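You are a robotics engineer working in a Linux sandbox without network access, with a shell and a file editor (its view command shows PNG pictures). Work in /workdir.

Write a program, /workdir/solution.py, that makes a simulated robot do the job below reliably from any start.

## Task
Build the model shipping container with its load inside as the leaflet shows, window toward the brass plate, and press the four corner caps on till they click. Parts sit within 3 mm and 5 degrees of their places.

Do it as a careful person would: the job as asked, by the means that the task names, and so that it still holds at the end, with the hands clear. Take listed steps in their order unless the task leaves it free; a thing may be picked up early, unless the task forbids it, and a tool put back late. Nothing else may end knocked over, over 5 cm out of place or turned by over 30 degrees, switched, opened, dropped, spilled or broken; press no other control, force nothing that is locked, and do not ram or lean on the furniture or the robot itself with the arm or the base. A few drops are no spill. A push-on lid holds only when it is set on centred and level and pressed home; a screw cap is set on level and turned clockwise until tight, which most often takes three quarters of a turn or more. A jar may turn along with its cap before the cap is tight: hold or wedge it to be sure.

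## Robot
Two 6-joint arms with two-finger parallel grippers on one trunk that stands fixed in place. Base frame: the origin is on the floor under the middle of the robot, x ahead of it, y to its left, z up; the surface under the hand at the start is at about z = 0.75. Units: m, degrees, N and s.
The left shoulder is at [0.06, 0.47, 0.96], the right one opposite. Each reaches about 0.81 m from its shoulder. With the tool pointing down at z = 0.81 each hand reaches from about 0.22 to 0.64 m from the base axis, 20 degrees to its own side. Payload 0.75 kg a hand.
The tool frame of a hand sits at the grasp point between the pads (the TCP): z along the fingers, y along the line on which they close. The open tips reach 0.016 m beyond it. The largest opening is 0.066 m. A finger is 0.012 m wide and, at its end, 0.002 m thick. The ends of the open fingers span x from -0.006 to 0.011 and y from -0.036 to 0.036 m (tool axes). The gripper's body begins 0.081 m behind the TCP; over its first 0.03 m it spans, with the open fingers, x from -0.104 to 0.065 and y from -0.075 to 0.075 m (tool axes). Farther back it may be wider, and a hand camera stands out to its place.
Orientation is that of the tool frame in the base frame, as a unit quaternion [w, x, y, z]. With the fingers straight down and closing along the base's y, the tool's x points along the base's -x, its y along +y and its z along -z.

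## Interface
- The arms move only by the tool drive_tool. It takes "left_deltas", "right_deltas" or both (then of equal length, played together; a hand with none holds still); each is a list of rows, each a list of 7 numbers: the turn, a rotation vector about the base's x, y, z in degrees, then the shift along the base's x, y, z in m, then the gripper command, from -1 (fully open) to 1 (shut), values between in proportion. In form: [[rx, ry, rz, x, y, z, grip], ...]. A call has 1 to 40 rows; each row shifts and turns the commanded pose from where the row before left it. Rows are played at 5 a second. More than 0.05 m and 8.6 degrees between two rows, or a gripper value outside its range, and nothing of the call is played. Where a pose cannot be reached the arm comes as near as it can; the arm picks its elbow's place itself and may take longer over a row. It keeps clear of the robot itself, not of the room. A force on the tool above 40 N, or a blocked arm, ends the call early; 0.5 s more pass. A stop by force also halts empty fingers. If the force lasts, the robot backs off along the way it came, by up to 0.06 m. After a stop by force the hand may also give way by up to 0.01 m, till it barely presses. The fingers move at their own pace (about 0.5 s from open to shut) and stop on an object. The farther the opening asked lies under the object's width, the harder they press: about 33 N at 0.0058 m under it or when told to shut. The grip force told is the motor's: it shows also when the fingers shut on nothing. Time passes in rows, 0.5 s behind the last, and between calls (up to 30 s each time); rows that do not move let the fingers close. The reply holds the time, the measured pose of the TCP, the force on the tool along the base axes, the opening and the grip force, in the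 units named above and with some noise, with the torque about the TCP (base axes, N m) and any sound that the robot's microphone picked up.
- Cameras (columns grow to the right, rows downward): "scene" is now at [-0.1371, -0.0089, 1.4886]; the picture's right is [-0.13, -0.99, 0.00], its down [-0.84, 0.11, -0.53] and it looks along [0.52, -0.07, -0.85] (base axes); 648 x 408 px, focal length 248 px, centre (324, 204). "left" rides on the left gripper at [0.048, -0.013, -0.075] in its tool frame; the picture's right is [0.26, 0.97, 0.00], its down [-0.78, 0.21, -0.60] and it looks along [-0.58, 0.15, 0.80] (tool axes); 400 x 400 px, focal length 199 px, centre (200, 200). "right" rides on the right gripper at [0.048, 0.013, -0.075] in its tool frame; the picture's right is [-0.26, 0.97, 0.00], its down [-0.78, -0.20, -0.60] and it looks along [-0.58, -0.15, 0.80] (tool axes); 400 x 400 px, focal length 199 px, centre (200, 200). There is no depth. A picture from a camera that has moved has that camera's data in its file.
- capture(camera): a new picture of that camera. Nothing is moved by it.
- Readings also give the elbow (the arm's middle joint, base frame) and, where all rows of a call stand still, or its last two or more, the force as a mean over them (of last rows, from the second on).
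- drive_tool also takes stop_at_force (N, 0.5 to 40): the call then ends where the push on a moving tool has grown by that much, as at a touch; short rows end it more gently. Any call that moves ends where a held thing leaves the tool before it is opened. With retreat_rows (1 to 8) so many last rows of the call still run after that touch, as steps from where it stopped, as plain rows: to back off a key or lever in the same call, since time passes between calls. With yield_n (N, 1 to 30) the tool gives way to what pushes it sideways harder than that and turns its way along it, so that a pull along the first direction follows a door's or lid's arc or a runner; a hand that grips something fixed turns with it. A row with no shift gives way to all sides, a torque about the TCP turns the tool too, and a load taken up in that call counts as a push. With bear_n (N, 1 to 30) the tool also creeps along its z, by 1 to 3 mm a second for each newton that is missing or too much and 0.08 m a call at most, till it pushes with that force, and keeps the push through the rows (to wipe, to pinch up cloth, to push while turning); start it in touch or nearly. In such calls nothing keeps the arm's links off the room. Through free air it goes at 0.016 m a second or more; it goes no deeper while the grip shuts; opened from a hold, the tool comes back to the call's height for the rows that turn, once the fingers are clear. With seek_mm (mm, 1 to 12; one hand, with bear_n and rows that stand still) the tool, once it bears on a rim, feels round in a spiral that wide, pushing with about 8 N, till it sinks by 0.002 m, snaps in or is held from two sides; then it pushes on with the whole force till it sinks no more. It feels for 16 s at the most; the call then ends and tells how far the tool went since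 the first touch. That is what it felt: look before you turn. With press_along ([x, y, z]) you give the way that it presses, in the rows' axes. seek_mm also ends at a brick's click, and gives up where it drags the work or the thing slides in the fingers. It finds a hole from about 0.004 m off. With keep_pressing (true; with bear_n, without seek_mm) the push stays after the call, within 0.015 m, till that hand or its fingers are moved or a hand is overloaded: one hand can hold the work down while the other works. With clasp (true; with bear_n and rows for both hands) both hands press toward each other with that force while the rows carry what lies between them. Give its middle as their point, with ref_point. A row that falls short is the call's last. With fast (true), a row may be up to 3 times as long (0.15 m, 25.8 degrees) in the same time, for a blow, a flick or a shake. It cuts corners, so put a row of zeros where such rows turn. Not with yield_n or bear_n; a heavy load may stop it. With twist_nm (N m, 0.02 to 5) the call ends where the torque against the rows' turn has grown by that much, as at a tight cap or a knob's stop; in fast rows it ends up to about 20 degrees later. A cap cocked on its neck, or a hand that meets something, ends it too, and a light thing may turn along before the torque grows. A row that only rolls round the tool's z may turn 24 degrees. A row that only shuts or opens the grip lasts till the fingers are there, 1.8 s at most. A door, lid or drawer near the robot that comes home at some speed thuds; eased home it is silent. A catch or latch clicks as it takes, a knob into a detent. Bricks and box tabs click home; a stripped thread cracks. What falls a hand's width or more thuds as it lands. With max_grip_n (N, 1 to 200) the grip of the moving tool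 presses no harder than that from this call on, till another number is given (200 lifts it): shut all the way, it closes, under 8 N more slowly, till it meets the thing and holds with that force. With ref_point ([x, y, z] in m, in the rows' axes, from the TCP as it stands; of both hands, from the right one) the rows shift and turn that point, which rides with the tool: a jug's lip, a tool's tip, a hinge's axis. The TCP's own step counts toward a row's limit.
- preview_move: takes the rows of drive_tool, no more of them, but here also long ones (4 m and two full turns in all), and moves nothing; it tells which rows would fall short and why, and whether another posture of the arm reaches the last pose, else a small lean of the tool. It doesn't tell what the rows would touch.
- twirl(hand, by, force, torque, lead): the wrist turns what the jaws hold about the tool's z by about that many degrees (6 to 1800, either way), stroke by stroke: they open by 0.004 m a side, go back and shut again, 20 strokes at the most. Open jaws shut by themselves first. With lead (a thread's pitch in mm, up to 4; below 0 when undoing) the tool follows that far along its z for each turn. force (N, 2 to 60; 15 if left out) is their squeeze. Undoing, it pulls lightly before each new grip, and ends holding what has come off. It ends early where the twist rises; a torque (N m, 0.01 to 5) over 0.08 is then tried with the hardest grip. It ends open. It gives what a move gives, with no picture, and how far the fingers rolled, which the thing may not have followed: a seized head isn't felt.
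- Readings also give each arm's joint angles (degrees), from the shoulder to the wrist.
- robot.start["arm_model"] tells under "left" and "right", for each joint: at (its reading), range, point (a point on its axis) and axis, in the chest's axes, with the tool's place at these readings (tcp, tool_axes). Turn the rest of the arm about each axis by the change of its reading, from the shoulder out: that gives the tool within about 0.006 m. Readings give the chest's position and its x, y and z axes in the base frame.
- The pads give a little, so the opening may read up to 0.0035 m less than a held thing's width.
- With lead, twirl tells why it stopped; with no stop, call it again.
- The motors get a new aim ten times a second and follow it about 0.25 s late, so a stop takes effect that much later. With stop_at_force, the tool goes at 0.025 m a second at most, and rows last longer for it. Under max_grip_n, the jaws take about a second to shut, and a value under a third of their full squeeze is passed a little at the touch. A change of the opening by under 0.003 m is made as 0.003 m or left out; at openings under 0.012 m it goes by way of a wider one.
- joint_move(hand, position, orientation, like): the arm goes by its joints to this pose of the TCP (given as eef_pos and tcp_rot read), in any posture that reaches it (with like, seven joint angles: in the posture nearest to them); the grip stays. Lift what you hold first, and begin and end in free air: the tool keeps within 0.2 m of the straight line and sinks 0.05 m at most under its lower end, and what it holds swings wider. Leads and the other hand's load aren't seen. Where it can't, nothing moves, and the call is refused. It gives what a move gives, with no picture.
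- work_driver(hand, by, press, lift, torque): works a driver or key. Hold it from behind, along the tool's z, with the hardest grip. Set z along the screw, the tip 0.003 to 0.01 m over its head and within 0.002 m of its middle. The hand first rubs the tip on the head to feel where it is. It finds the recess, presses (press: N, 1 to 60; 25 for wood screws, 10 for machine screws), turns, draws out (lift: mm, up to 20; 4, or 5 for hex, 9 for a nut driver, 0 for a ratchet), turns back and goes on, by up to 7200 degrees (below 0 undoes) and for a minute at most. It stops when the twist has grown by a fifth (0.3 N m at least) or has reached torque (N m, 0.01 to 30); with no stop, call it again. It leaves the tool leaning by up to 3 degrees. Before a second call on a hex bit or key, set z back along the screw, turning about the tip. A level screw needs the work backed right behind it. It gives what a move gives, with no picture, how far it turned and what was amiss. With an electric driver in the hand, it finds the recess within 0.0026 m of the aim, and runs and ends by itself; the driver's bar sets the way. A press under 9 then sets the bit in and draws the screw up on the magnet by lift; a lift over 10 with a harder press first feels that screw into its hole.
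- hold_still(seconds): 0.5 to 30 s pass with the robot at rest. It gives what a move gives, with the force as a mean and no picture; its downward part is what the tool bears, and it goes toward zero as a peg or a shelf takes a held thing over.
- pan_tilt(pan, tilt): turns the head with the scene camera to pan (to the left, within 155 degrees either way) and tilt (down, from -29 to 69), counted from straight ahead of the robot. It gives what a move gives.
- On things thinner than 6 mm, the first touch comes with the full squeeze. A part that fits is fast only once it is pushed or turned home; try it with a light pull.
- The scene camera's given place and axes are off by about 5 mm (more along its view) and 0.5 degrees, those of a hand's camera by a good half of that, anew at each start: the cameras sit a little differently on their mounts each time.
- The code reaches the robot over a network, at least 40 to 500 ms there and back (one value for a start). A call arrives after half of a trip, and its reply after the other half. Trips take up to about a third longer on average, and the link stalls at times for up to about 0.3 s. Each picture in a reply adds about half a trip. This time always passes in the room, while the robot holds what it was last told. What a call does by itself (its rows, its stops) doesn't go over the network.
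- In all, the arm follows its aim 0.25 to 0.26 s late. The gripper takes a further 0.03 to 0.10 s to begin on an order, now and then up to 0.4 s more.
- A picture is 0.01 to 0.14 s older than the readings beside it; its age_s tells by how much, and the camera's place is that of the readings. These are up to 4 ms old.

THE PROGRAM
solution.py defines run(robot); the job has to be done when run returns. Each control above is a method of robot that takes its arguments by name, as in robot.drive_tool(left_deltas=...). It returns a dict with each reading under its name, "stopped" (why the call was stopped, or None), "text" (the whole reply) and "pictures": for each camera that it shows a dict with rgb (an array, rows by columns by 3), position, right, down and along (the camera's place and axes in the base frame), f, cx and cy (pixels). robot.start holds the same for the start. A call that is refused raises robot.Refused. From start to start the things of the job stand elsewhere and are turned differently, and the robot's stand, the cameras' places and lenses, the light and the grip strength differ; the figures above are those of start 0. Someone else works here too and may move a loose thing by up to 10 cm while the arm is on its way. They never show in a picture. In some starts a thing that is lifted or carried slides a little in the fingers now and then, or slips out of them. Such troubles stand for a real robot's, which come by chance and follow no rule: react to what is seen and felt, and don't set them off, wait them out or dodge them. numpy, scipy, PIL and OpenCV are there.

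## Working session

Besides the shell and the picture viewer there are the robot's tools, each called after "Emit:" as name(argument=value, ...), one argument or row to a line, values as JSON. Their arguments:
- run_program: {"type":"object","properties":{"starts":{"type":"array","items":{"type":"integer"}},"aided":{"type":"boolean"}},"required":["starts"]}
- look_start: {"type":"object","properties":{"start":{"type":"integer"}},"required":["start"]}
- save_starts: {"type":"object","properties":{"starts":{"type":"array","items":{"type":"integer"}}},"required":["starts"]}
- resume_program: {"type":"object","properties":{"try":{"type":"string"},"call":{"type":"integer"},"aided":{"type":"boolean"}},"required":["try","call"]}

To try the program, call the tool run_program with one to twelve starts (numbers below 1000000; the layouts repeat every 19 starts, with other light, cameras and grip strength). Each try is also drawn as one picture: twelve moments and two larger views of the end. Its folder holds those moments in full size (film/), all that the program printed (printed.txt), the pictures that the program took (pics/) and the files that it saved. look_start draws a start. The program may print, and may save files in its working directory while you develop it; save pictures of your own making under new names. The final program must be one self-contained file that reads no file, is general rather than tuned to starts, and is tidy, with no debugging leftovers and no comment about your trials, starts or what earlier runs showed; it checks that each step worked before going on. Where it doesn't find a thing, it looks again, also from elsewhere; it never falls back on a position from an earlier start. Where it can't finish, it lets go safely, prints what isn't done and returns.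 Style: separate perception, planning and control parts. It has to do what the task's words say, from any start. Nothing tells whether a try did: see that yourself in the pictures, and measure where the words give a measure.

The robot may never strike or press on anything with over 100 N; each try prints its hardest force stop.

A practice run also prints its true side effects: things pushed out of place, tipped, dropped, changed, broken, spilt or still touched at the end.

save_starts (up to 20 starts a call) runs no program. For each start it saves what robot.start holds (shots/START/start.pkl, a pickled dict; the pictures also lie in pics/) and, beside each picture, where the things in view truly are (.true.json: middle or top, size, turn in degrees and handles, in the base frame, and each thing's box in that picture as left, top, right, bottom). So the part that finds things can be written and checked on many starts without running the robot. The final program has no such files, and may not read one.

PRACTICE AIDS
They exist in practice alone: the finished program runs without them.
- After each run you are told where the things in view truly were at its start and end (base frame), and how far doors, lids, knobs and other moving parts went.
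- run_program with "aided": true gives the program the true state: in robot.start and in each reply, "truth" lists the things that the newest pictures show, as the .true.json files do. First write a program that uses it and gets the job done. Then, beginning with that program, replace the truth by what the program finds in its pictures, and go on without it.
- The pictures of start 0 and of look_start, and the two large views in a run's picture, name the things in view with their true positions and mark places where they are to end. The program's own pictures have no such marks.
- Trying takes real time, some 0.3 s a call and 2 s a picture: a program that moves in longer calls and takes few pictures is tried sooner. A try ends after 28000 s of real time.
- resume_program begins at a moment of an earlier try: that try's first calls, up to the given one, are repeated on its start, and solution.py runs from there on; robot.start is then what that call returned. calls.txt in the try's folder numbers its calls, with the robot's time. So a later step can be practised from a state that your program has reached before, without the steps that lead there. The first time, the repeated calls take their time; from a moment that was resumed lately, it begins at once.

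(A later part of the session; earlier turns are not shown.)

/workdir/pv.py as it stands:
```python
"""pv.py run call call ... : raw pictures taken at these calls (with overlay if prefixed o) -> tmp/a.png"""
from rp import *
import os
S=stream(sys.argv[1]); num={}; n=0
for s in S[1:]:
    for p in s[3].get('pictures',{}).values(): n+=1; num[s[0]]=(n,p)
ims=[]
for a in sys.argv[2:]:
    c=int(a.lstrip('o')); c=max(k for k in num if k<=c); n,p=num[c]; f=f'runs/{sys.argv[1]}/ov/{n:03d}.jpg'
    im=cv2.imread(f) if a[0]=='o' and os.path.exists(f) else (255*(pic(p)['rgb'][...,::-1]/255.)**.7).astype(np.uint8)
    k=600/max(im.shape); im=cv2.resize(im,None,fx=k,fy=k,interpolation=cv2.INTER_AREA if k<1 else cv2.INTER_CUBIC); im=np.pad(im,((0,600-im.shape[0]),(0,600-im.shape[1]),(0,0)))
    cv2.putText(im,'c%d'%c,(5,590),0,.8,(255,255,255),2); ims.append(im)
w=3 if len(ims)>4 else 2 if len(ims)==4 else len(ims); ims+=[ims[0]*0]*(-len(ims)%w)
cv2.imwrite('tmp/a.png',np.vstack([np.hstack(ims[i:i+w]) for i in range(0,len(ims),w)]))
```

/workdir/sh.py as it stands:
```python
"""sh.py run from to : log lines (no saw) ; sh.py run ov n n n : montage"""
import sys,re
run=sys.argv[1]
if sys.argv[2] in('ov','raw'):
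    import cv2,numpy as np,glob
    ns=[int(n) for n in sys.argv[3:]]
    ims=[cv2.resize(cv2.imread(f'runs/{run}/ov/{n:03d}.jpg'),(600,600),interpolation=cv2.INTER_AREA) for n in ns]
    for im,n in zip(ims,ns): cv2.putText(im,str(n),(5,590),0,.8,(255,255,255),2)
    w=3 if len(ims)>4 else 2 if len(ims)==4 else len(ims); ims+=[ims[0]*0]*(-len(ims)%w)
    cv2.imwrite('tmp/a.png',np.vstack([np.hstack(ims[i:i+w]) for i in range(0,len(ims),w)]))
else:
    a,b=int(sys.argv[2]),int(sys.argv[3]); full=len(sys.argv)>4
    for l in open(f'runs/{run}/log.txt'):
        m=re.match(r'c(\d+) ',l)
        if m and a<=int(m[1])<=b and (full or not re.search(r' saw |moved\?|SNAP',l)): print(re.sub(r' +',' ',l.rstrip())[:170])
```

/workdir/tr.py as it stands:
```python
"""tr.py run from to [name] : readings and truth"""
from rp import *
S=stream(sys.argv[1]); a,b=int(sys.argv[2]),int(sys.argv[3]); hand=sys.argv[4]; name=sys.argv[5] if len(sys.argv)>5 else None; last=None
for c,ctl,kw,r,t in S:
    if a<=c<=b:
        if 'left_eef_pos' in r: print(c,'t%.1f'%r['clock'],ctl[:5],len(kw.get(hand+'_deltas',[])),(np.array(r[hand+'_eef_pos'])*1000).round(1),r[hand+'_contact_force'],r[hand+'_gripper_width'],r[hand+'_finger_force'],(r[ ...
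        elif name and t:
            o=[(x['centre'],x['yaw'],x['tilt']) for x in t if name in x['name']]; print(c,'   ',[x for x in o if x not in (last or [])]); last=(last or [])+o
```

```bash
cd /workdir && python3 sh.py 020_start40 555 600 f | head -60; python3 tr.py 020_start40 560 612 left door | cut -c1-200; python3 pv.py 020_start40 o573 o574 o581 o582 o589 o590
```

```text
c557 p139 t1246 saw r plint:0.99/255 windo:0.64/190 post:0.82/152 6
c559 p139 t1251 settled 1 [-1.42 -0.09 -0.18 0.23 -0.12 -0.6 ]
c563 p139 t1259 settled 2 [-0.34 -0.66 -0.15 0.88 0.05 -0.14]
c564 p139 t1260 shut 2.800
c569 p141 t1272 saw r plint:1.00/45 long :0.89/120 bin:0.86/7 bin:0.97/35 post:0.93/82 post:0.80/48 marbl:1.00/6 palle:0.72/7 9
c569 p141 t1272 saw l plint:0.80/82 long :0.98/64 windo:0.66/143 drum:0.82/39 post:0.89/128 post:0.78/118 marbl:1.00/14 palle:0.84/18 9
c569 p141 t1272 saw r door*:0.88/112 1
c569 p141 t1272 saw l door*:0.59/64 1
c569 p141 t1272 saw r door*:0.87/81 1
c569 p141 t1272 saw l door*:0.73/67 1
c569 p141 t1272 reconsider door 2 [1.37 0.76] [1.44 0.79]
c569 p141 t1272 lined up door 2 [ 1.07 -1.31 0.17 17.16 1.82 -0.92]
c574 p143 t1286 saw r plint:0.99/82 long :0.85/88 short:0.82/11 bin:1.00/12 post:0.88/24 post:0.87/67 7
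c574 p143 t1286 saw l plint:0.81/89 long :0.98/71 windo:0.62/145 drum:0.74/39 post:0.88/128 post:0.76/118 marbl:1.00/17 palle:0.85/17 9
c574 p143 t1286 saw r door*:0.89/79 1
c574 p143 t1286 saw l door*:0.86/60 1
c574 p143 t1286 saw r door*:0.83/79 1
c574 p143 t1286 saw l door*:0.89/60 1
c574 p143 t1286 reconsider door 2 [1.61 0.86] [1.48 0.84]
c574 p143 t1286 lined up door 2 [ 0.2 0.47 -0.38 -1.32 0.51 -3.23]
c580 p143 t1301 settled 5 [-0.41 -1.01 -0.1 2.32 -1.34 8.21]
c582 p145 t1301 saw r plint:1.00/70 long :0.93/86 bin:1.00/12 post:0.95/19 post:0.83/50 6
c582 p145 t1301 saw l plint:0.75/87 long :0.96/69 windo:0.64/144 drum:0.85/39 post:0.93/128 post:0.78/118 marbl:0.94/16 palle:0.84/18 9
c582 p145 t1301 saw r door*:0.89/79 1
c582 p145 t1301 saw l door*:0.65/69 1
c582 p145 t1301 saw r door*:0.90/76 1
c582 p145 t1301 saw l door*:0.57/69 1
c582 p145 t1301 reconsider door 2 [1.48 0.76] [1.29 0.72]
c588 p145 t1315 settled 5 [-0.59 -0.92 -0.25 2.17 -2.44 8.47]
c590 p147 t1315 saw r plint:1.00/69 long :0.89/85 bin:1.00/12 post:1.00/17 post:0.76/49 6
c590 p147 t1315 saw l plint:0.80/92 long :0.96/71 windo:0.64/145 drum:0.90/39 post:0.90/128 post:0.76/118 marbl:1.00/15 palle:0.79/18 9
c590 p147 t1315 saw r door*:0.86/79 1
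c590 p147 t1315 saw l door*:0.72/69 1
c590 p147 t1315 saw r door*:0.90/76 1
c590 p147 t1315 saw l door*:0.53/70 1
c590 p147 t1315 reconsider door 2 [1.48 0.78] [1.25 0.7 ]
c596 p147 t1329 settled 5 [-0.56 -0.92 -0.43 2.17 -3.17 8.1 ]
c597 p147 t1331 dip door [-0.24 -1.57 -1.19 2.74 -5.14 10.51]
c598 p147 t1333 dip door [ 0.77 -0.95 -1.44 1.12 -5.79 -2.54]
c600 p147 t1341 lower door 0 [-1.66 -2.63 -1.23 4.13 -9.84 81.23]
560 t1253.6 drive 0 [ 359.5  499.7 1051.2] [0.7, -0.7, 0.4] 0.0138 0.0 
561 t1255.6 drive 0 [ 359.5  499.7 1051.2] [-0.1, 0.0, 0.4] 0.0138 0.1 
562 t1257.2 drive 0 [ 359.5  499.6 1051.2] [0.3, -0.7, 0.1] 0.0138 0.0 
563 t1258.9 drive 0 [ 359.5  499.6 1051.2] [-0.7, 0.1, -0.4] 0.0138 0.0 
564 t1260.3 drive 0 [ 359.4  499.6 1051.3] [0.1, 0.2, -0.8] 0.0138 0.0 
565 t1263.1 drive 0 [ 359.4  499.7 1051.3] [-0.5, 0.5, -1.0] 0.0138 0.0 
566 t1267.4 drive 0 [ 359.4  499.6 1051.3] [-0.2, 1.0, -0.8] 0.0138 0.0 
567 t1272.4 drive 21 [437.5  41.3 969.2] [-0.1, 0.1, -0.4] 0.0138 0.1 
568     [([0.5, -0.017, 0.918], -89.0, 1)]
569     []
570 t1277.9 drive 21 [ 359.4  499.2 1051. ] [0.4, 0.0, 0.3] 0.0138 0.1 
571 t1281.5 drive 0 [ 359.4  499.2 1051.1] [-0.2, 0.7, 0.2] 0.0138 0.0 
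572 t1286.5 drive 21 [434.7  41.4 967.2] [0.6, -0.4, 1.0] 0.0138 0.0 
573     [([0.499, 0.0, 0.921], -88.0, 2)]
574     []
575 t1289.5 drive 0 [434.8  41.4 967.5] [0.5, -0.8, -0.5] 0.0138 0.1 
576 t1291.7 drive 0 [434.8  41.4 967.6] [-0.4, -0.6, -0.1] 0.0138 0.1 
577 t1294.0 drive 0 [434.8  41.3 968.1] [0.5, -0.4, -0.9] 0.0138 0.1 
578 t1296.2 drive 0 [434.8  41.3 968.3] [0.4, -0.7, -1.1] 0.0138 0.0 
579 t1298.5 drive 0 [434.8  41.3 968.4] [0.7, 0.0, 0.3] 0.0138 0.1 
580 t1300.8 drive 0 [434.9  41.2 968.5] [0.9, -1.2, 0.1] 0.0138 0.0 
581     [([0.5, 0.001, 0.913], -89.0, 3)]
582     []
583 t1303.6 drive 0 [435.1  41.2 968.3] [0.1, -1.4, 0.3] 0.0138 0.1 
584 t1306.0 drive 0 [435.1  41.3 968.4] [0.0, 0.2, 0.1] 0.0138 0.0 
585 t1308.2 drive 0 [435.1  41.3 968.5] [0.7, -0.1, 0.2] 0.0138 0.0 
586 t1310.5 drive 0 [435.2  41.3 968.6] [-0.1, -1.0, 0.3] 0.0138 0.0 
587 t1312.7 drive 0 [435.2  41.3 968.7] [0.2, -0.1, -0.3] 0.0138 0.1 
588 t1314.9 drive 0 [435.2  41.3 968.7] [0.0, -1.5, -0.7] 0.0138 0.1 
589     [([0.501, 0.001, 0.913], -89.0, 3)]
590     []
591 t1317.8 drive 0 [435.2  41.3 968.8] [1.1, 0.6, -0.1] 0.0138 0.0 
592 t1320.0 drive 0 [435.1  41.4 969. ] [0.0, -0.6, 0.0] 0.0138 0.0 
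593 t1322.2 drive 0 [435.1  41.4 969. ] [0.0, -0.1, -0.3] 0.0138 0.1 
594 t1324.4 drive 0 [435.1  41.4 969.1] [-0.2, -0.2, -0.1] 0.0138 0.1 
595 t1326.6 drive 0 [435.1  41.4 969.1] [0.9, -0.2, -0.1] 0.0138 0.2 
596 t1328.8 drive 0 [435.2  41.4 969.2] [0.1, -0.3, 0.5] 0.0138 0.0 
597 t1330.8 drive 0 [435.2  41.4 969.2] [-0.4, -0.4, -0.3] 0.0138 0.1 
598 t1332.8 drive 0 [435.2  41.5 969.3] [0.0, -0.1, -0.5] 0.0138 0.1 
599 t1337.7 drive 21 [ 361.2  499.4 1050.6] [1.7, 0.4, 0.4] 0.0138 0.1 
600 t1340.7 drive 0 [ 361.1  499.5 1050.6] [1.7, -0.1, 0.1] 0.0138 0.0 
601 t1343.9 drive 0 [ 361.   499.5 1050.7] [0.0, -0.4, -0.1] 0.0138 0.1 
602 t1347.1 drive 0 [ 360.9  499.5 1050.8] [0.8, 0.5, 0.1] 0.0138 0.0 
603 t1350.3 drive 0 [ 360.9  499.5 1050.8] [0.4, -0.1, 0.3] 0.0138 0.0 
604 t1353.3 drive 0 [ 360.8  499.5 1050.8] [0.5, -0.3, 0.3] 0.0138 0.0 
605     [([0.509, -0.004, 0.823], -91.0, 14)]
606 t1356.0 drive 0 [ 360.8  499.5 1050.8] [0.4, -0.4, 0.8] 0.0138 0.1 
607 t1358.2 drive 0 [ 360.8  499.5 1050.8] [1.2, 0.3, 0.6] 0.0138 0.0 
608 t1360.4 drive 0 [ 360.8  499.5 1050.8] [-0.4, -0.5, -0.9] 0.0138 0.1 
609 t1362.7 drive 0 [ 360.8  499.5 1050.8] [0.4, 0.6, 0.8] 0.0138 0.2 
610 t1363.9 drive 0 [ 360.8  499.5 1050.8] [-0.3, 0.1, 0.1] 0.0138 0.0 
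611 t1366.9 drive 0 [ 360.8  499.5 1050.8] [-0.2, 0.0, -0.6] 0.0138 0.0 
612     [([0.55, 0.054, 0.76], -152.0, 90)]
```

View /workdir/tmp/a.png

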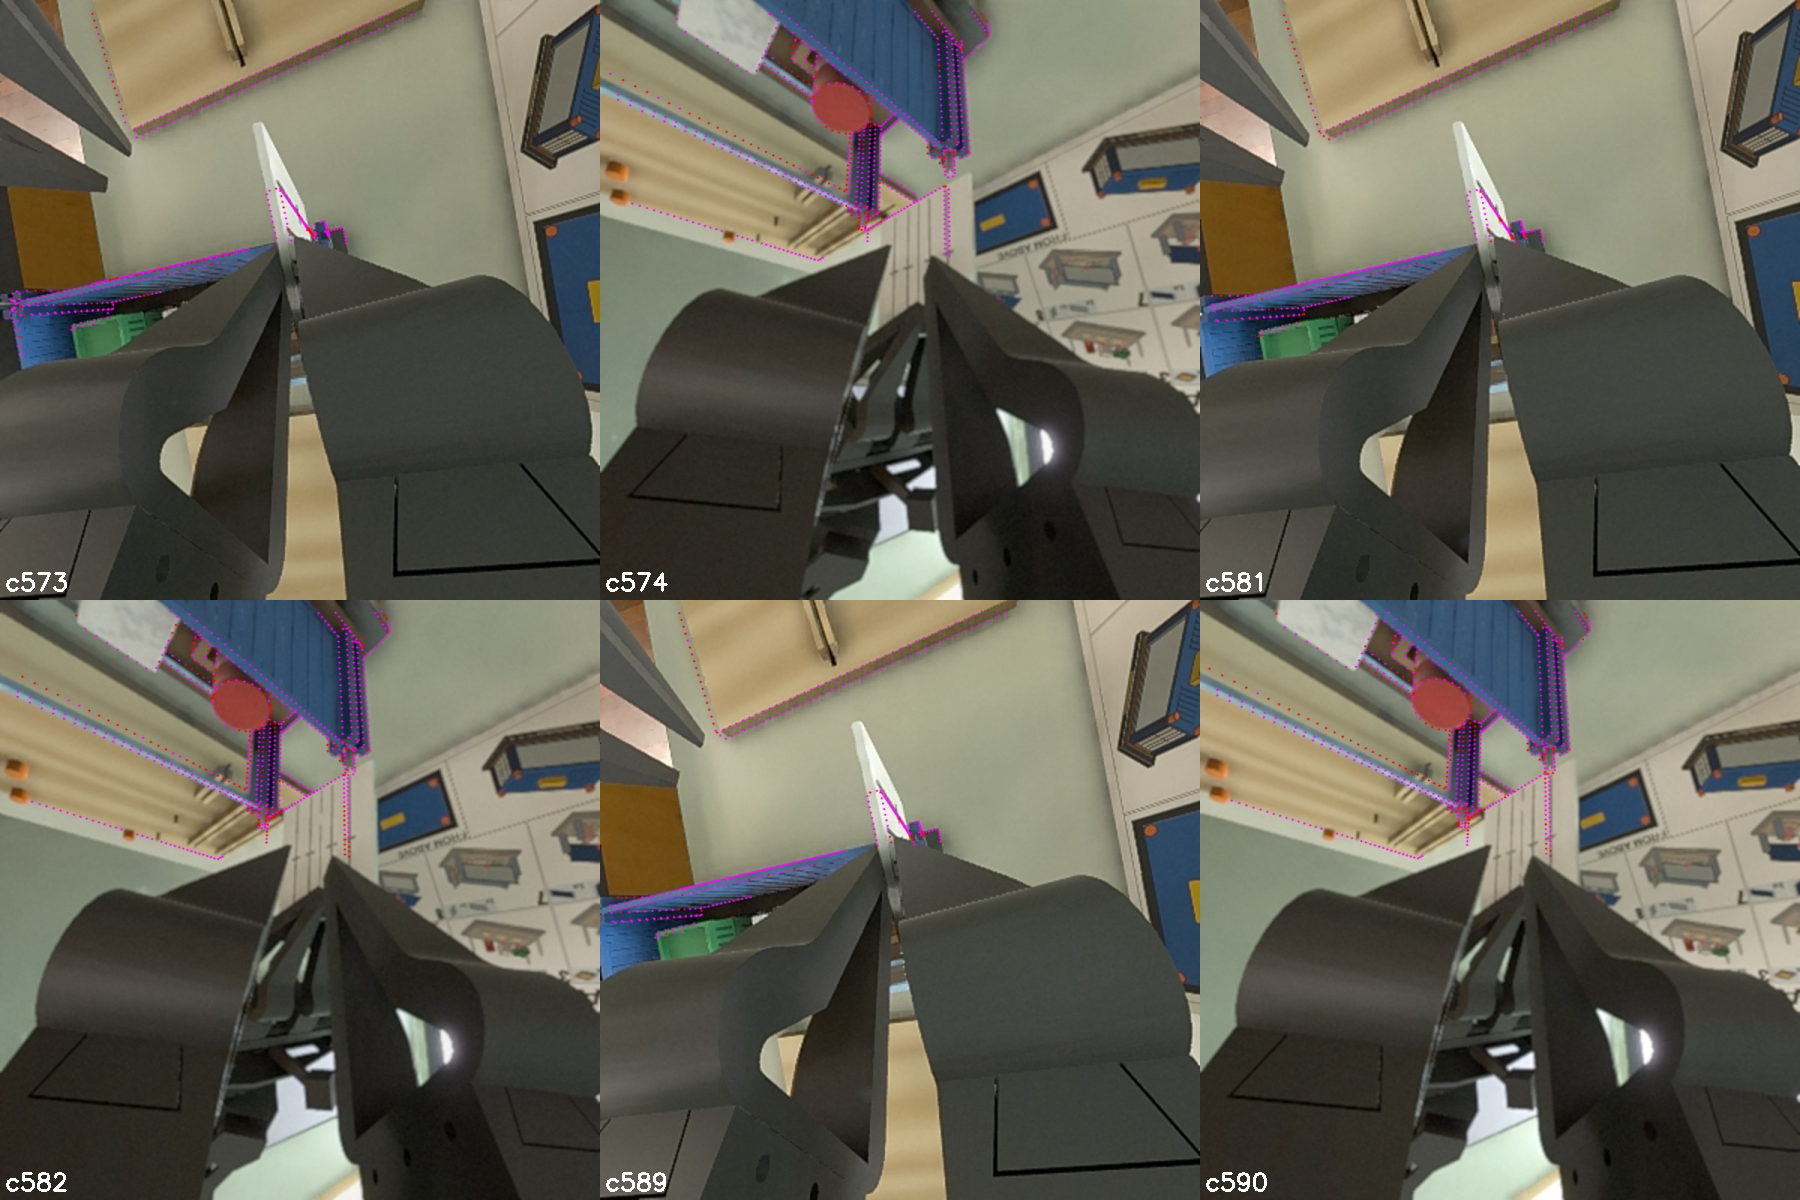

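```bash
cd /workdir && for d in runs/018_* runs/020_*; do echo "== $d: $(grep -c ' move ' $d/log.txt) moves"; grep -h PRINT $d/log.txt | sed 's/ p[0-9]* t[0-9]* *PRINT//' | awk '{k=$0; sub(/^c[0-9]+ /,"",k); if(!(k in s)){s[k]=1; printf "%s | ", $0}} END{print ""}' | cut -c1-600; done
```

```text
== runs/018_start20: 21 moves
c480 Trouble: the right arm was stopped (stopped in row 11 (right hand): the held thing left the tool; the commanded pose is now the measured one). | c778 The container is built. | 
== runs/018_start21: 13 moves
c639 Trouble: the right arm was stopped (stopped in row 12 (right hand): the held thing left the tool; the commanded pose is now the measured one). | c792 Trouble: no grip brings the pallet to its place. | c950 Trying again, as the pallet does not go in. | c1087 Trouble: the model has been moved. | c1305 Trouble: the right arm was stopped (stopped in row 6 (right hand): the held thing left the tool; the commanded pose is now the measured one). | c1501 Trying again, as the model has been moved. | c1524 Trouble: the pallet sits badly in the fingers. | c2056 Not done: pallet, pallet, bin, marble 
== runs/018_start22: 22 moves
c696 The container is built. | 
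== runs/018_start23: 21 moves
c79 While sliding the plinth, the right arm was stopped (stopped in row 6 (right hand): the force on the tool passed its limit at 64 N (the readings are from after the stop); the commanded pose is now the measured one). | c780 The container is built. | 
== runs/018_start24: 26 moves
c719 The container is built. | 
== runs/018_start25: 21 moves
c772 The container is built. | 
== runs/018_start26: 23 moves
c514 Trouble: the long wall does not sit right. | c737 The container is built. | 
== runs/018_start27: 23 moves
c725 The container is built. | 
== runs/018_start28: 18 moves
c228 Trouble: the pallet does not sit right. | c372 Trying again, as the pallet does not go in. | c835 Trouble: the door does not sit right. | c841 Trouble: no grip brings the door to its place. | c854 Not done: door, cap, cap, cap, cap. | 
== runs/018_start29: 20 moves
c568 Trouble: the long wall does not sit right. | c897 A cap is nowhere to be seen. | c898 Not done: cap. | 
== runs/018_start30: 21 moves
c761 The container is built. | 
== runs/018_start32: 6 moves
c158 Trouble: the right arm was stopped (stopped in row 10 (right hand): the held thing left the tool; the commanded pose is now the measured one). | 
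== runs/020_start31: 20 moves
c107 While sliding the plinth, the fingers do not pass the rod. | c715 The container is built. | 
== runs/020_start33: 17 moves
c300 Trouble: the left arm was stopped (stopped in row 6 (left hand): the held thing left the tool; the commanded pose is now the measured one). | c324 Trouble: the left arm was stopped (stopped in row 10 (left hand): the held thing left the tool; the commanded pose is now the measured one). | c637 Trouble: the model has been moved. | c804 Trouble: no grip brings the long wall to its place. | c823 Not done: long wall, window, door, roof, cap, cap, cap, cap. | 
== runs/020_start34: 21 moves
c758 The container is built. | 
== runs/020_start35: 20 moves
c771 Trouble: no grip brings the cap to its place. | c802 Not done: cap. | 
== runs/020_start36: 22 moves
c794 The container is built. | 
== runs/020_start37: 23 moves
c600 Trying again, as the long wall is stuck. | c919 The container is built. | 
== runs/020_start38: 22 moves
c73 While sliding the plinth, the model has been moved. | c778 The container is built. | 
== runs/020_start40: 25 moves
c617 Trouble: the door does not sit right. | c907 Trying again, as the model has been moved. | c928 Trouble: the plinth is not to be made out. | c978 Trying again, as the door sits badly in the fingers. | c1090 Trouble: no grip brings the door to its place. | c1270 Not done: door, roof, cap, cap, cap, cap. | 
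== runs/020_start44: 32 moves
c218 Trouble: the right arm was stopped (stopped in row 10 (right hand): the held thing left the tool; the commanded pose is now the measured one). | c298 Trouble: the right arm was stopped (stopped in row 8 (right hand): the held thing left the tool; the commanded pose is now the measured one). | c885 The container is built. | 
== runs/020_start47: 18 moves
c77 While sliding the plinth, the model has been moved. | c575 Trying again, as the model has been moved. | c583 Trouble: the model has been moved. | c608 Trying again, as the window has slid in the fingers. | c807 Trouble: the fingers missed the window. | c1112 Trouble: no grip brings the window to its place. | c1132 Not done: window, roof, cap, cap, cap, cap. | 
== runs/020_start48: 24 moves
c557 Trouble: the window does not sit right. | c723 Trouble: the right arm was stopped (stopped in row 6 (right hand): the held thing left the tool; the commanded pose is now the measured one). | c833 The container is built. | 
== runs/020_start51: 18 moves
c632 Trying again, as the model has been moved. | c640 Trouble: the model has been moved. | c686 Trouble: no grip brings the window to its place. | c748 Not done: window, roof, cap, cap, cap, cap. | 
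```

```bash
cd /workdir && cat src/55_search.py src/50_picture.py
```

```text
# ======================================================================================
# Perception: searching pictures for the pose of a thing
# ======================================================================================

RANDOM = np.random.default_rng(1)


def judge(picture, kind, poses, blur, count):
    """For each pose, sums of evidence and of weight: edges, colour inside, colour just outside."""
    marks, outline_only = kind.sketches[count]
    points, tangents, first, second = np.float32(marks).transpose(1, 0, 2)
    views = np.float32(inverse(picture.pose) @ poses)
    turns, shifts = views[:, :3, :3].transpose(1, 0, 2).reshape(-1, 3), views[:, :3, 3].T[..., None]
    eyes = -np.einsum("nij,ni->nj", views[:, :3, :3], views[:, :3, 3])
    width, height = picture.size

    def land(local):
        x, y, z = (turns @ np.float32(local).T).reshape(3, len(poses), -1) + shifts
        near = 1 / np.maximum(z, 0.01)
        x, y = x * near, y * near
        column = (x * picture.focal + float(picture.centre[0] + 0.5)).clip(0, width - 1).astype(np.int32)
        row = (y * picture.focal + float(picture.centre[1] + 0.5)).clip(0, height - 1).astype(np.int32)
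        index = row * int(width) + column
        return x, y, near, index, picture.free.take(index) * (z > 0.02)

    fronts = [eyes @ normals.T > (points * normals).sum(1) for normals in (first, second)]
    outline = fronts[0] ^ fronts[1]
    x, y, near, index, free = land(points)
    dx, dy, dz = (turns @ tangents.T).reshape(3, len(poses), -1)
    dx, dy = dx - x * dz, dy - y * dz
    length = np.sqrt(dx * dx + dy * dy) + 1e-6
    weight = (outline | (fronts[0] & ~outline_only)) * free * near
    field = picture.ridges(blur).reshape(-1, 2).take(index, 0).astype(np.float32)
    sums = [(weight * (field[..., 0] * (dx * dx - dy * dy) + 2 * field[..., 1] * dx * dy) / length).sum(1) / count,
            (weight * length).sum(1) / count]
    colour = picture.colour(kind.colour)
    for local, chosen in ((kind.filling, 1), (points[::2] + 3 * MM * (first + second)[::2], outline[:, ::2])):
        _, _, near, index, free = land(local)
        weight = chosen * free * near / len(local)
        sums += [(weight * colour.take(index)).sum(1), weight.sum(1)]
    return np.array(sums)


def merit(pictures, kind, poses, blur, count=60):
    """How well each pose of a thing explains the pictures."""
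    sums, middles = np.zeros((6, len(poses))), poses[:, :3] @ np.r_[kind.shape.middle, 1]
    for picture in pictures:
        shown = np.flatnonzero(picture.covers(middles, kind.shape.radius))
        for first in range(0, len(shown), 1500):
            chosen = shown[first:first + 1500]
            sums[:, chosen] += judge(picture, kind, poses[chosen], blur, count)
    edges, inside, outside = sums[::2] / 100 / (sums[1::2] + [[0.4], [0.6], [0.2]])
    return edges + 0.5 * inside - (0 if kind is PALLET else 0.35) * outside


def nudged(start, twists):
    steps = np.tile(np.eye(4), (len(twists), 1, 1))
    steps[:, :3, :3], steps[:, :3, 3] = Rotation.from_rotvec(twists[:, :3]).as_matrix(), twists[:, 3:]
    return start @ steps


def anneal(pictures, kind, start, root, blur, count):
    """The best pose near the start and its merit; root @ root.T is the covariance of the twist to it.

    The steps are measured in pixels and shrink together with the blur of the edges.
    """
    points = kind.sketches[60][0][:, 0]
    probes = nudged(start, np.vstack([np.zeros(6), 0.01 * root.T]))
    moves = []
    for picture in pictures:
        pixels = np.array([picture.project(apply(probe, points)) for probe in probes])
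        shown = picture.lookup(picture.free, apply(start, points))[1] > 0
        moves.append((pixels[1:, shown] - pixels[0, shown]).reshape(6, -1) / 0.01)
    moves = np.hstack(moves)
    squares, directions = np.linalg.eigh(moves @ moves.T / max(moves.shape[1], 1))
    best, steps = np.zeros((1, 6)), np.eye(6)
    levels = [level for level in (6, 4, 2.5) if level <= blur] + [1.6, 1.6, 1, 1, 1]
    for number, level in enumerate(levels):
        noise = RANDOM.standard_normal((count * (1 if number else 3), 6)) @ steps.T
        tries = np.vstack([best, best[np.arange(len(noise)) % len(best)] + noise])
        merits = merit(pictures, kind, nudged(start, tries @ root.T), level, 60 if level > 3 else 200)
        order = np.argsort(0.003 * (tries ** 2).sum(1) - merits)
        best, left = tries[order[:max(3, count // (10 + 3 * number))]], len(levels) - number
        steps = directions / np.sqrt(4 + squares.clip(0) / (level * min(0.5, 0.1 * left)) ** 2)
    return nudge(start, root @ best[0]), merits[order[0]]


def align(traces, base, root):
    """The twist of a base under which the edges of all these things, which ride on it, best meet the picture's."""
    rows = np.vstack([trace.rows @ adjoint(inverse(trace.thing.pose) @ base.pose) for trace in traces]) @ root
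    pixels, normals = (np.vstack([getattr(trace, name) for trace in traces]) for name in ("pixels", "normals"))
    steps, clear = traces[0].picture.profiles(pixels, normals, 30)
    crests = np.float32((clear >= cv2.dilate(clear, np.ones((1, 3)))) * np.clip(1.5 * clear - 0.5, 0, 1))
    best = np.zeros((1, 6))
    for blur, stride, count, kept in (4, 1, 4000, 40), (2, 0.12, 2000, 12), (1.2, 0.04, 600, 1):
        field = np.minimum(2.5 * blur * cv2.GaussianBlur(crests, (0, 1), blur), 1)
        tries = np.vstack([best, best[np.arange(count) % len(best)] + stride * RANDOM.standard_normal((count, 6))])
        columns = np.int32(2 * (tries @ rows.T - steps[0]) + 0.5).clip(0, len(steps) - 1)
        best = tries[np.argsort(0.003 * (tries ** 2).sum(1) - field[np.arange(len(rows)), columns].mean(1))[:kept]]
    return root @ best[0]


def root_of(cov):
    values, vectors = np.linalg.eigh(cov)
    return vectors * np.sqrt(values.clip(0))


def about_middle(kind, sigmas):
    """A root of the covariance for turns about a thing's middle rather than its origin."""
    return adjoint(pose(kind.shape.middle)) @ np.diag(sigmas)


# ======================================================================================
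# Perception: pictures
# ======================================================================================

def convex_hides(corners, eye, points, margin):
    """Whether the hull of the corners, grown by the margin, lies between the eye and each point."""
    planes = ConvexHull(corners).equations
    height, slope = planes[:, :3] @ eye + planes[:, 3] - margin, (points - eye) @ planes[:, :3].T
    crossing = -height / np.where(np.abs(slope) < 1e-12, 1e-12, slope)
    enter = np.where(slope < 0, crossing, 0).max(1)
    return np.where(slope >= 0, crossing, 1).min(1).clip(max=1) > np.maximum(enter, 0)


def shrunk(image, size):
    return cv2.erode(image, np.ones((size, size), np.uint8), borderValue=0)


class Picture:
    """One picture with the frame of its camera, its edges and its colours."""

    # For each colour: the middle and the spread of log(red/green), log(blue/green) and log(brightness),
    # all counted from those of the table top.
    COLOURS = {
        "table": ((0, 0.03, 0), (0.05, 0.08, 0.55)),
        "wood": ((0.19, -0.25, -0.2), (0.05, 0.1, 0.5)),
        "plinth": ((0.17, -0.05, -0.8), (0.15, 0.15, 0.45)),
        "green": ((-0.75, -0.4, -0.5), (0.3, 0.2, 0.8)),
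        "red": ((1.15, 0, -0.2), (0.3, 0.18, 0.7)),
        "orange": ((0.7, -0.7, 0.05), (0.2, 0.35, 0.3)),
        "blue": ((-0.28, 0.55, -0.7), (0.25, 0.17, 0.8)),
        "sky": ((-0.16, 0.25, 0), (0.09, 0.07, 0.45)),
        "white": ((0.01, 0.11, 0.1), (0.04, 0.045, 0.35)),
        "ivory": ((0.09, 0.03, -0.1), (0.045, 0.06, 0.45)),
        "yellow": ((0.22, -1.2, -0.1), (0.12, 0.45, 0.8)),
    }

    def __init__(self, data, camera, hand=None):
        self.rgb, self.camera, self.hand = np.asarray(data["rgb"], np.uint8), camera, hand
        self.focal, self.centre = data["f"], np.array([data["cx"], data["cy"]]) - 0.55
        self.size = np.array(self.rgb.shape[1::-1])
        self.fingers, self.cache, self.white, self.mount = [], {}, None, np.eye(4)
        self.pose, self.free = camera.pose, shrunk(np.ones(self.rgb.shape[:2], np.uint8), 7)
        if hand:
            self.joints, self.opening = hand.parent.joints, hand.opening
            self.mask_fingers()

    def mask_fingers(self):
        """Marks what the fingers hide, anew whenever the camera's mount is known better."""
        if self.hand and norm(self.mount[:3, 3] - self.camera.local[:3, 3]) > 0.5 * MM:
            self.mount, self.cache = self.camera.local, {}
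            self.fingers = [apply(inverse(self.mount), corners) for corners in finger_corners(self.opening)]
            free = np.ones(self.rgb.shape[:2], np.uint8)
            for corners in self.fingers:
                cv2.fillConvexPoly(free, cv2.convexHull(np.int32(self.pixels(corners).clip(-9000, 9000))), 0)
            self.free = shrunk(free, 7)

    def pixels(self, seen):
        """The pixels of points given in the camera's frame."""
        return self.focal * seen[..., :2] / np.maximum(seen[..., 2:], 2 * MM) + self.centre

    def project(self, points):
        return self.pixels(apply(inverse(self.pose), points))

    def covers(self, middles, radius):
        """Whether balls of that radius reach into the picture, near enough to be made out."""
        seen = apply(inverse(self.pose), middles)
        inside = (np.abs(seen[:, :2]) < seen[:, 2:] * self.size / 2 / self.focal + radius).all(1)
        return inside & (norm(seen, 1) < (0.45 + radius if self.hand else 2))

    def lookup(self, image, points):
        """An image's values at the pixels of these points of the base frame, and whether each is in view."""
        column, row = np.int32(self.project(points) + 0.5).clip(0, self.size - 1).T
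        return image[row, column], self.free[row, column]

    def shows(self, points):
        return self.covers(points, 0) * self.lookup(self.free, points)[1].astype(float)

    def cached(self, key, make):
        """An image that is made once and kept in whole hundredths."""
        if key not in self.cache:
            self.cache[key] = np.int8(np.rint(100 * make()).clip(-127, 127))
        return self.cache[key]

    @functools.lru_cache(maxsize=2)
    def smooth(self):
        return cv2.GaussianBlur(np.float32(self.rgb) / 255, (0, 0), 0.6)

    @functools.lru_cache(maxsize=2)
    def tints(self):
        logs = np.log(self.smooth() + 0.02)
        return np.dstack([logs[..., 0] - logs[..., 1], logs[..., 2] - logs[..., 1],
                          np.maximum(np.maximum(logs[..., 0], logs[..., 1]), logs[..., 2])])

    def table_tint(self):
        """The tint of the table top: the commonest pale colour where the table should be."""
        grid = np.mgrid[0.28:0.62:0.008, -0.45:0.45:0.008, TABLE:TABLE + 1].reshape(3, -1).T
        tints, seen = self.lookup(self.tints(), grid)
        tints = tints[(seen > 0) & (np.abs(tints[:, :2] + 0.08) < 0.25).all(1) & (tints[:, 2] > -1.3)]
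        if len(tints) < 60:
            return None
        near = cKDTree(tints[:, :2]).query_ball_point(tints[::5, :2], 0.03)
        return np.median(tints[max(near, key=len)], 0)

    def colour(self, name):
        """How well each pixel fits the colour, from 0 to 100."""
        def make():
            middle, width = np.float32(self.COLOURS[name])
            away = ((self.tints() - np.float32(self.white + middle)) / width) ** 2 @ np.float32([1, 1, 1]) / 3
            return 1 / (1 + away * away * away)
        return self.cached(name, make)

    def ridges(self, blur):
        """Thin edges as doubled directions, so that both senses of an edge add up, blurred by so many pixels."""
        def thin():
            image = np.sqrt(self.smooth())
            dx, dy = cv2.Sobel(image, -1, 1, 0) / 8, cv2.Sobel(image, -1, 0, 1) / 8
            field = np.dstack([(dy * dy - dx * dx).sum(2), -2 * (dx * dy).sum(2)])
            power = norm(field, 2) + 1e-9
            crest = power / cv2.dilate(power, np.ones((3, 3), np.uint8))
            return field * (crest * self.free / (power + 0.02 ** 2))[..., None]

        def blurred():
            return cv2.GaussianBlur(np.float32(self.cached("thin", thin)), (0, 0), blur) * (0.5 + blur) / 100
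        return self.cached(blur, blurred)

    def profiles(self, pixels, normals, reach):
        """How clear the contrast is across edges, in half pixels out to the reach on either side."""
        steps = np.arange(-reach - 1, reach + 1.1, 0.5)
        across = pixels[:, None] + steps[:, None] * normals[:, None]
        colours = 0
        for along in (-1.5, 0, 1.5):
            spots = np.float32(across + along * normals[:, None, ::-1] * (1, -1))
            colours = colours + cv2.remap(self.smooth(), spots, None, cv2.INTER_CUBIC) / 3
        return steps[1:-1], norm(colours[:, 2:] - colours[:, :-2], 2) / (0.02 + 0.06 * colours.mean((1, 2))[:, None])


def balanced_mean(values, tangents):
    """A mean over edge points in which the long edges do not outvote those that run another way."""
    ways = np.abs(tangents).argmax(1)
    return np.average(values, weights=1 / np.maximum(np.bincount(ways), 50)[ways])


class Trace:
    """The visible edge points of a thing in a picture, and how far from them the picture's edges lie."""

    def __init__(self, picture, thing, others):
        self.picture, self.thing = picture, thing
        place, shape = thing.pose, thing.shape
        eye = apply(inverse(place), picture.pose[:3, 3])
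        pixel = max(norm(eye - shape.middle) - shape.radius / 2, 0.05) / picture.focal
        marks, pieces = shape.edges(eye, int(np.clip(round(4 * pixel / shape.STEP), 1, 8)))
        self.points, self.tangents, self.pieces = marks[:, 0], marks[:, 1], pieces
        self.locate()
        self.keep((self.seen[:, 2] > 0.02) & (self.length > 0.2)
                  & (np.abs(self.pixels - picture.size / 2) < picture.size / 2 - 6).all(1))
        self.keep(~shape.hides(eye, self.points))
        for corners in picture.fingers:
            margin = 0.3 * MM if thing.parent is picture.hand else 1.5 * MM
            self.keep(~convex_hides(corners, np.zeros(3), self.seen, margin))
        for other in others:
            if other is not thing and len(self.points):
                back = inverse(other.pose) @ place
                there, points = apply(back, eye), apply(back, self.points)
                if self.passes(there - other.shape.middle, points - there, other.shape.radius):
                    self.keep(~other.solid.hides(there, points, -0.5 * MM))
        self.crowded = np.zeros(len(self.points))
        self.fit, self.pixel = 0.0, pixel

    @staticmethod
    def passes(start, rays, radius):
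        share = (-(rays @ start) / (rays ** 2).sum(1)).clip(0, 1)
        return (norm(start + share[:, None] * rays, 1) < radius + 2 * MM).any()

    def keep(self, chosen):
        for name in ("points", "tangents", "pieces", "seen", "pixels", "normals", "length", "rows"):
            setattr(self, name, getattr(self, name)[chosen])

    def locate(self):
        """Projects the points, and works out how a twist of the thing moves them across their edges."""
        view = inverse(self.picture.pose) @ self.thing.pose
        self.seen = apply(view, self.points)
        depth = np.maximum(self.seen[:, 2:], 2 * MM)
        slopes, along = self.seen[:, :2] / depth, self.tangents @ view[:3, :3].T
        along = along[:, :2] - slopes * along[:, 2:]
        self.length = norm(along, 1) + 1e-9
        self.pixels = self.picture.pixels(self.seen)
        self.normals = along[:, ::-1] * (-1, 1) / self.length[:, None]
        pull = np.c_[self.normals, -(self.normals * slopes).sum(1)] @ view[:3, :3] * self.picture.focal / depth
        self.rows = np.c_[np.cross(self.points, pull), pull]

    def match(self, reach):
        """The offset to the best edge within reach of each point, and how clear that edge is."""
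        steps, clear = self.picture.profiles(self.pixels, self.normals, reach)
        peak = (clear[:, 1:-1] >= clear[:, :-2]) & (clear[:, 1:-1] > clear[:, 2:])
        merit = peak * np.minimum(clear[:, 1:-1], 2) * np.exp(-1.4 * (steps[1:-1] / reach) ** 2)
        best, each = merit.argmax(1) + 1, np.arange(len(merit))
        before, top, after = (clear[each, best + shift] for shift in (-1, 0, 1))
        offsets = steps[best] + 0.25 * np.clip((after - before) / np.maximum(2 * top - before - after, 1e-9), -1, 1)
        return offsets, peak.any(1) * np.clip(1.5 * top - 0.5, 0, 1)

    def measure(self, reach):
        """The information on the thing's twist, and the pull on it. Points of one piece share an error."""
        self.locate()
        self.offsets, self.clarity = self.match(reach)
        self.hits = self.clarity * (np.abs(self.offsets) < 0.8 + 0.3 * MM / self.pixel)
        self.fit = balanced_mean(self.hits, self.tangents) if self.thing.kind in (PLINTH, BOARD) else self.hits.mean()
        weights = self.clarity / (1 + (self.offsets / (0.3 * reach)) ** 2) ** 2 / 0.4 ** 2
        members = self.pieces == np.unique(self.pieces)[:, None]
        shared = 0.2 ** 2 + (0.12 * MM / self.pixel) ** 2 + 0.8 ** 2 * (members @ self.crowded) / members.sum(1)
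        totals = (members * weights) @ np.c_[self.rows, self.offsets]
        both = self.rows.T @ (weights[:, None] * np.c_[self.rows, self.offsets])
        both -= totals[:, :6].T @ (totals / (members @ weights + 1 / shared)[:, None])
        return self.thing, both[:, :6], both[:, 6]


def mark_crowded(traces):
    """Marks points that have a parallel edge so near that the two blur together."""
    pixels, normals = (np.vstack([getattr(trace, name) for trace in traces]) for name in ("pixels", "normals"))
    first, second = cKDTree(pixels).query_pairs(4.0, output_type="ndarray").T
    gap = np.abs(((pixels[first] - pixels[second]) * normals[first]).sum(1))
    near = (np.abs((normals[first] * normals[second]).sum(1)) > 0.95) & (gap > 0.5) & (gap < 2.8)
    crowded = np.zeros(len(pixels))
    crowded[first[near]] = crowded[second[near]] = 1
    for trace, part in zip(traces, np.split(crowded, np.cumsum([len(trace.points) for trace in traces]))):
        trace.crowded = part
```

```bash
cd /workdir && for d in runs/017_* runs/018_* runs/020_*; do awk -v d=$d '/ move |take |FILL/{m=$0} /left the tool/&&/REPLY/{print d, $1, "::", substr(m,1,110)}' $d/log.txt; done; echo; for d in runs/018_* runs/020_*; do grep -h "reconsider" $d/log.txt | sed 's/[][]/ /g' | awk -v d=$d '{n=NF; if ($(n-1)>$(n-3)) print d,$0}' ; done | tr -s ' ' | awk '{print}' | head -120
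```

```text
runs/017_start1 c109 :: c49 p23 t93  === FILL pallet [-0.064  0.     0.018] plinth [ 0.492 -0.065  0.094]
runs/017_start12 c341 :: c332 p72 t708  === FILL post [0.113 0.043 0.023] plinth [ 0.37 -0.04 -1.28]
runs/017_start16 c151 :: c142 p39 t305  === FILL pallet [0.064 0.    0.018] plinth [ 0.393 -0.05  -0.24 ]
runs/017_start16 c191 :: c142 p39 t305  === FILL pallet [0.064 0.    0.018] plinth [ 0.393 -0.05  -0.24 ]
runs/017_start7 c219 :: c178 p45 t381  === FILL bin [-0.064  0.     0.029] plinth [ 0.4   -0.082 -0.545]
runs/017_start8 c203 :: c150 p40 t328  === FILL bin [-0.064  0.     0.029] plinth [ 0.398 -0.071 -0.264]
runs/018_start20 c479 :: c470 p125 t1069  move window right [ 0.558 -0.35   0.796] 2.431 True
runs/018_start21 c638 :: c631 p256 t1843  move pallet right [ 0.457 -0.185  0.769] 0.004 True
runs/018_start21 c1304 :: c1201 p428 t3169  move pallet right [ 0.436 -0.18   0.769] 0.129 True
runs/018_start21 c1560 :: c1431 p508 t3770  move pallet right [ 0.403 -0.476  0.757] 0.052 True
runs/018_start32 c157 :: c145 p49 t330  move pallet right [ 0.339 -0.313  0.77 ] 0.049 True
runs/020_start33 c299 :: c289 p85 t656  move bin left [0.324 0.19  0.766] 0.050 True
runs/020_start33 c323 :: c316 p93 t726  move bin left [0.309 0.106 0.766] 179.857 False
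runs/020_start44 c217 :: c207 p67 t497  move marble block right [ 0.383 -0.533  0.784] 0.026 True
runs/020_start44 c297 :: c289 p91 t688  move bin right [ 0.4   -0.423  0.778] 0.070 True
runs/020_start48 c722 :: c710 p183 t1778  move cap right [ 0.322 -0.328  0.757] 0.010 True

runs/020_start31 c428 p122 t1017 reconsider short wall 2 1.6 0.79 1.67 0.88 
runs/020_start31 c442 p126 t1036 reconsider short wall 2 1.69 0.85 1.76 0.96 
runs/020_start33 c376 p111 t928 reconsider bin 2 0.734 0.423 1.66 0.85 
runs/020_start34 c413 p112 t1052 reconsider short wall 2 1.75 0.9 1.76 0.98 
runs/020_start34 c446 p123 t1132 reconsider long wall 2 1.91 0.86 1.94 0.99 
runs/020_start37 c259 p76 t628 reconsider drum 2 1.64 0.83 1.69 0.92 
runs/020_start37 c424 p114 t931 reconsider post 2 1.56 0.74 1.62 0.91 
runs/020_start37 c608 p154 t1361 reconsider long wall 2 1.53 0.69 1.73 0.9 
runs/020_start37 c613 p156 t1376 reconsider long wall 2 1.47 0.73 1.85 0.97 
runs/020_start37 c618 p158 t1391 reconsider long wall 2 1.65 0.88 1.76 0.88 
runs/020_start38 c457 p125 t1173 reconsider short wall 2 1.75 0.85 1.8 0.97 
runs/020_start40 c569 p141 t1272 reconsider door 2 1.37 0.76 1.44 0.79 
runs/020_start40 c617 p151 t1385 reconsider door 2 0.416 0.304 0.646 0.507 
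runs/020_start40 c973 p303 t2400 reconsider door 2 0.526 0.365 1.31 0.81 
runs/020_start40 c978 p305 t2416 reconsider door 2 0.411 0.31 1.31 0.79 
runs/020_start44 c526 p146 t1174 reconsider short wall 2 1.5 0.77 1.66 0.94 
runs/020_start44 c768 p196 t1672 reconsider cap 2 1.61 0.84 1.64 0.9 
runs/020_start44 c794 p204 t1728 reconsider cap 2 1.62 0.77 1.7 0.91 
runs/020_start44 c834 p213 t1804 reconsider cap 2 1.37 0.84 1.39 0.93 
runs/020_start47 c381 p102 t968 reconsider post 2 1.58 0.84 1.7 0.95 
runs/020_start47 c589 p152 t1460 reconsider window 2 0.703 0.41 1.3 0.64 
runs/020_start47 c594 p154 t1478 reconsider window 2 1.22 0.58 1.28 0.61 
runs/020_start47 c607 p158 t1508 reconsider window 2 1.26 0.6 1.3 0.66 
runs/020_start47 c616 p161 t1543 reconsider window 2 1.13 0.5 1.36 0.61 
runs/020_start47 c621 p163 t1561 reconsider window 2 1.29 0.61 1.55 0.78 
runs/020_start47 c1077 p361 t2728 reconsider door 2 1.16 0.56 1.55 0.77 
runs/020_start48 c580 p151 t1480 reconsider window 2 1.41 0.62 1.42 0.69 
runs/020_start48 c616 p160 t1562 reconsider door 2 1.45 0.74 1.52 0.89 
runs/020_start51 c257 p72 t592 reconsider bin 2 1.68 0.8 1.79 0.94 
runs/020_start51 c646 p170 t1480 reconsider window 2 0.92 0.6 1.23 0.67 
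runs/020_start51 c651 p172 t1494 reconsider window 2 1.11 0.58 1.18 0.68 
```

```bash
cd /workdir && cat rp.py | head -80; grep -n "found cap" runs/020_start35/log.txt | cut -c1-150; ls runs/020_start35 runs/020_start35/snap | head -60
```

```text
"""replay a recorded run through the solution.py that made it (or another file)"""
import os; os.environ['OMP_NUM_THREADS']='1'
import pickle, sys, numpy as np, cv2, importlib.util
np.set_printoptions(suppress=True,linewidth=220,precision=2)
def stream(run):
    out=[]; f=open(f'/workdir/runs/{run}/stream.pkl','rb')
    while True:
        try: out.append(pickle.load(f))
        except EOFError: return out
def load(path):
    spec=importlib.util.spec_from_file_location('sol',path); m=importlib.util.module_from_spec(spec); sys.modules['sol']=m; spec.loader.exec_module(m); m.DEV.draw=False; return m
class Done(BaseException): pass
def pic(p): return dict(p,rgb=cv2.imdecode(p['rgb'],-1))
class Replay:
    class Refused(Exception): pass
    def __init__(self,S,m,until=10**9): self.S={s[0]:s for s in S}; self.m=m; self.start=S[0][3]; self.until=until
    def __getattr__(self,control):
        def call(**kw):
            n=self.m.DEV.calls
            if n>self.until or n not in self.S: raise Done()
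            _,c,k,r,t=self.S[n]
            if c!=control: print('diverged at',n,c,control); raise Done()
            return dict(r,pictures={a:pic(p) for a,p in r['pictures'].items()})
        return call
def play(run,m,snap=None,until=10**9,log=None):
    S=stream(run); robot=m.Recorder(Replay(S,m,until)); m.DEV.log=log; m.snapshot=lambda job:None
    try:
        if snap:
            job,m.DEV.calls,m.DEV.pics,m.RANDOM.bit_generator.state=m.undump(f'/workdir/runs/{run}/snap/{snap:04d}.pkl',robot); m.DEV.job=job
        else:
            job=m.DEV.job=m.Job(robot); job.prepare()
        job.build()
    except Done: pass
    return job
126:c49 p23 t106  found cap 1.158 0.930 [0.437 0.302 0.769] 0.017
129:c49 p23 t106  found cap 0.840 0.931 [ 0.37  -0.412  0.769] 0.011
132:c49 p23 t106  found cap 0.851 0.896 [ 0.331 -0.45   0.757] 179.991
135:c49 p23 t106  found cap 0.636 0.966 [ 0.317 -0.325  0.757] 0.004
877:c741 p181 t1618  found cap 1.131 0.957 [ 0.331 -0.45   0.757] 179.980
runs/020_start35:
calls.txt
film
film.png
log.txt
ov
pics
printed.txt
snap
solution.py
stream.pkl

runs/020_start35/snap:
0049.pkl
0107.pkl
0141.pkl
0173.pkl
0201.pkl
0237.pkl
0264.pkl
0285.pkl
0326.pkl
0349.pkl
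0389.pkl
0442.pkl
0490.pkl
0532.pkl
0562.pkl
0641.pkl
0674.pkl
0698.pkl
0733.pkl
0771.pkl
0782.pkl
0791.pkl
```

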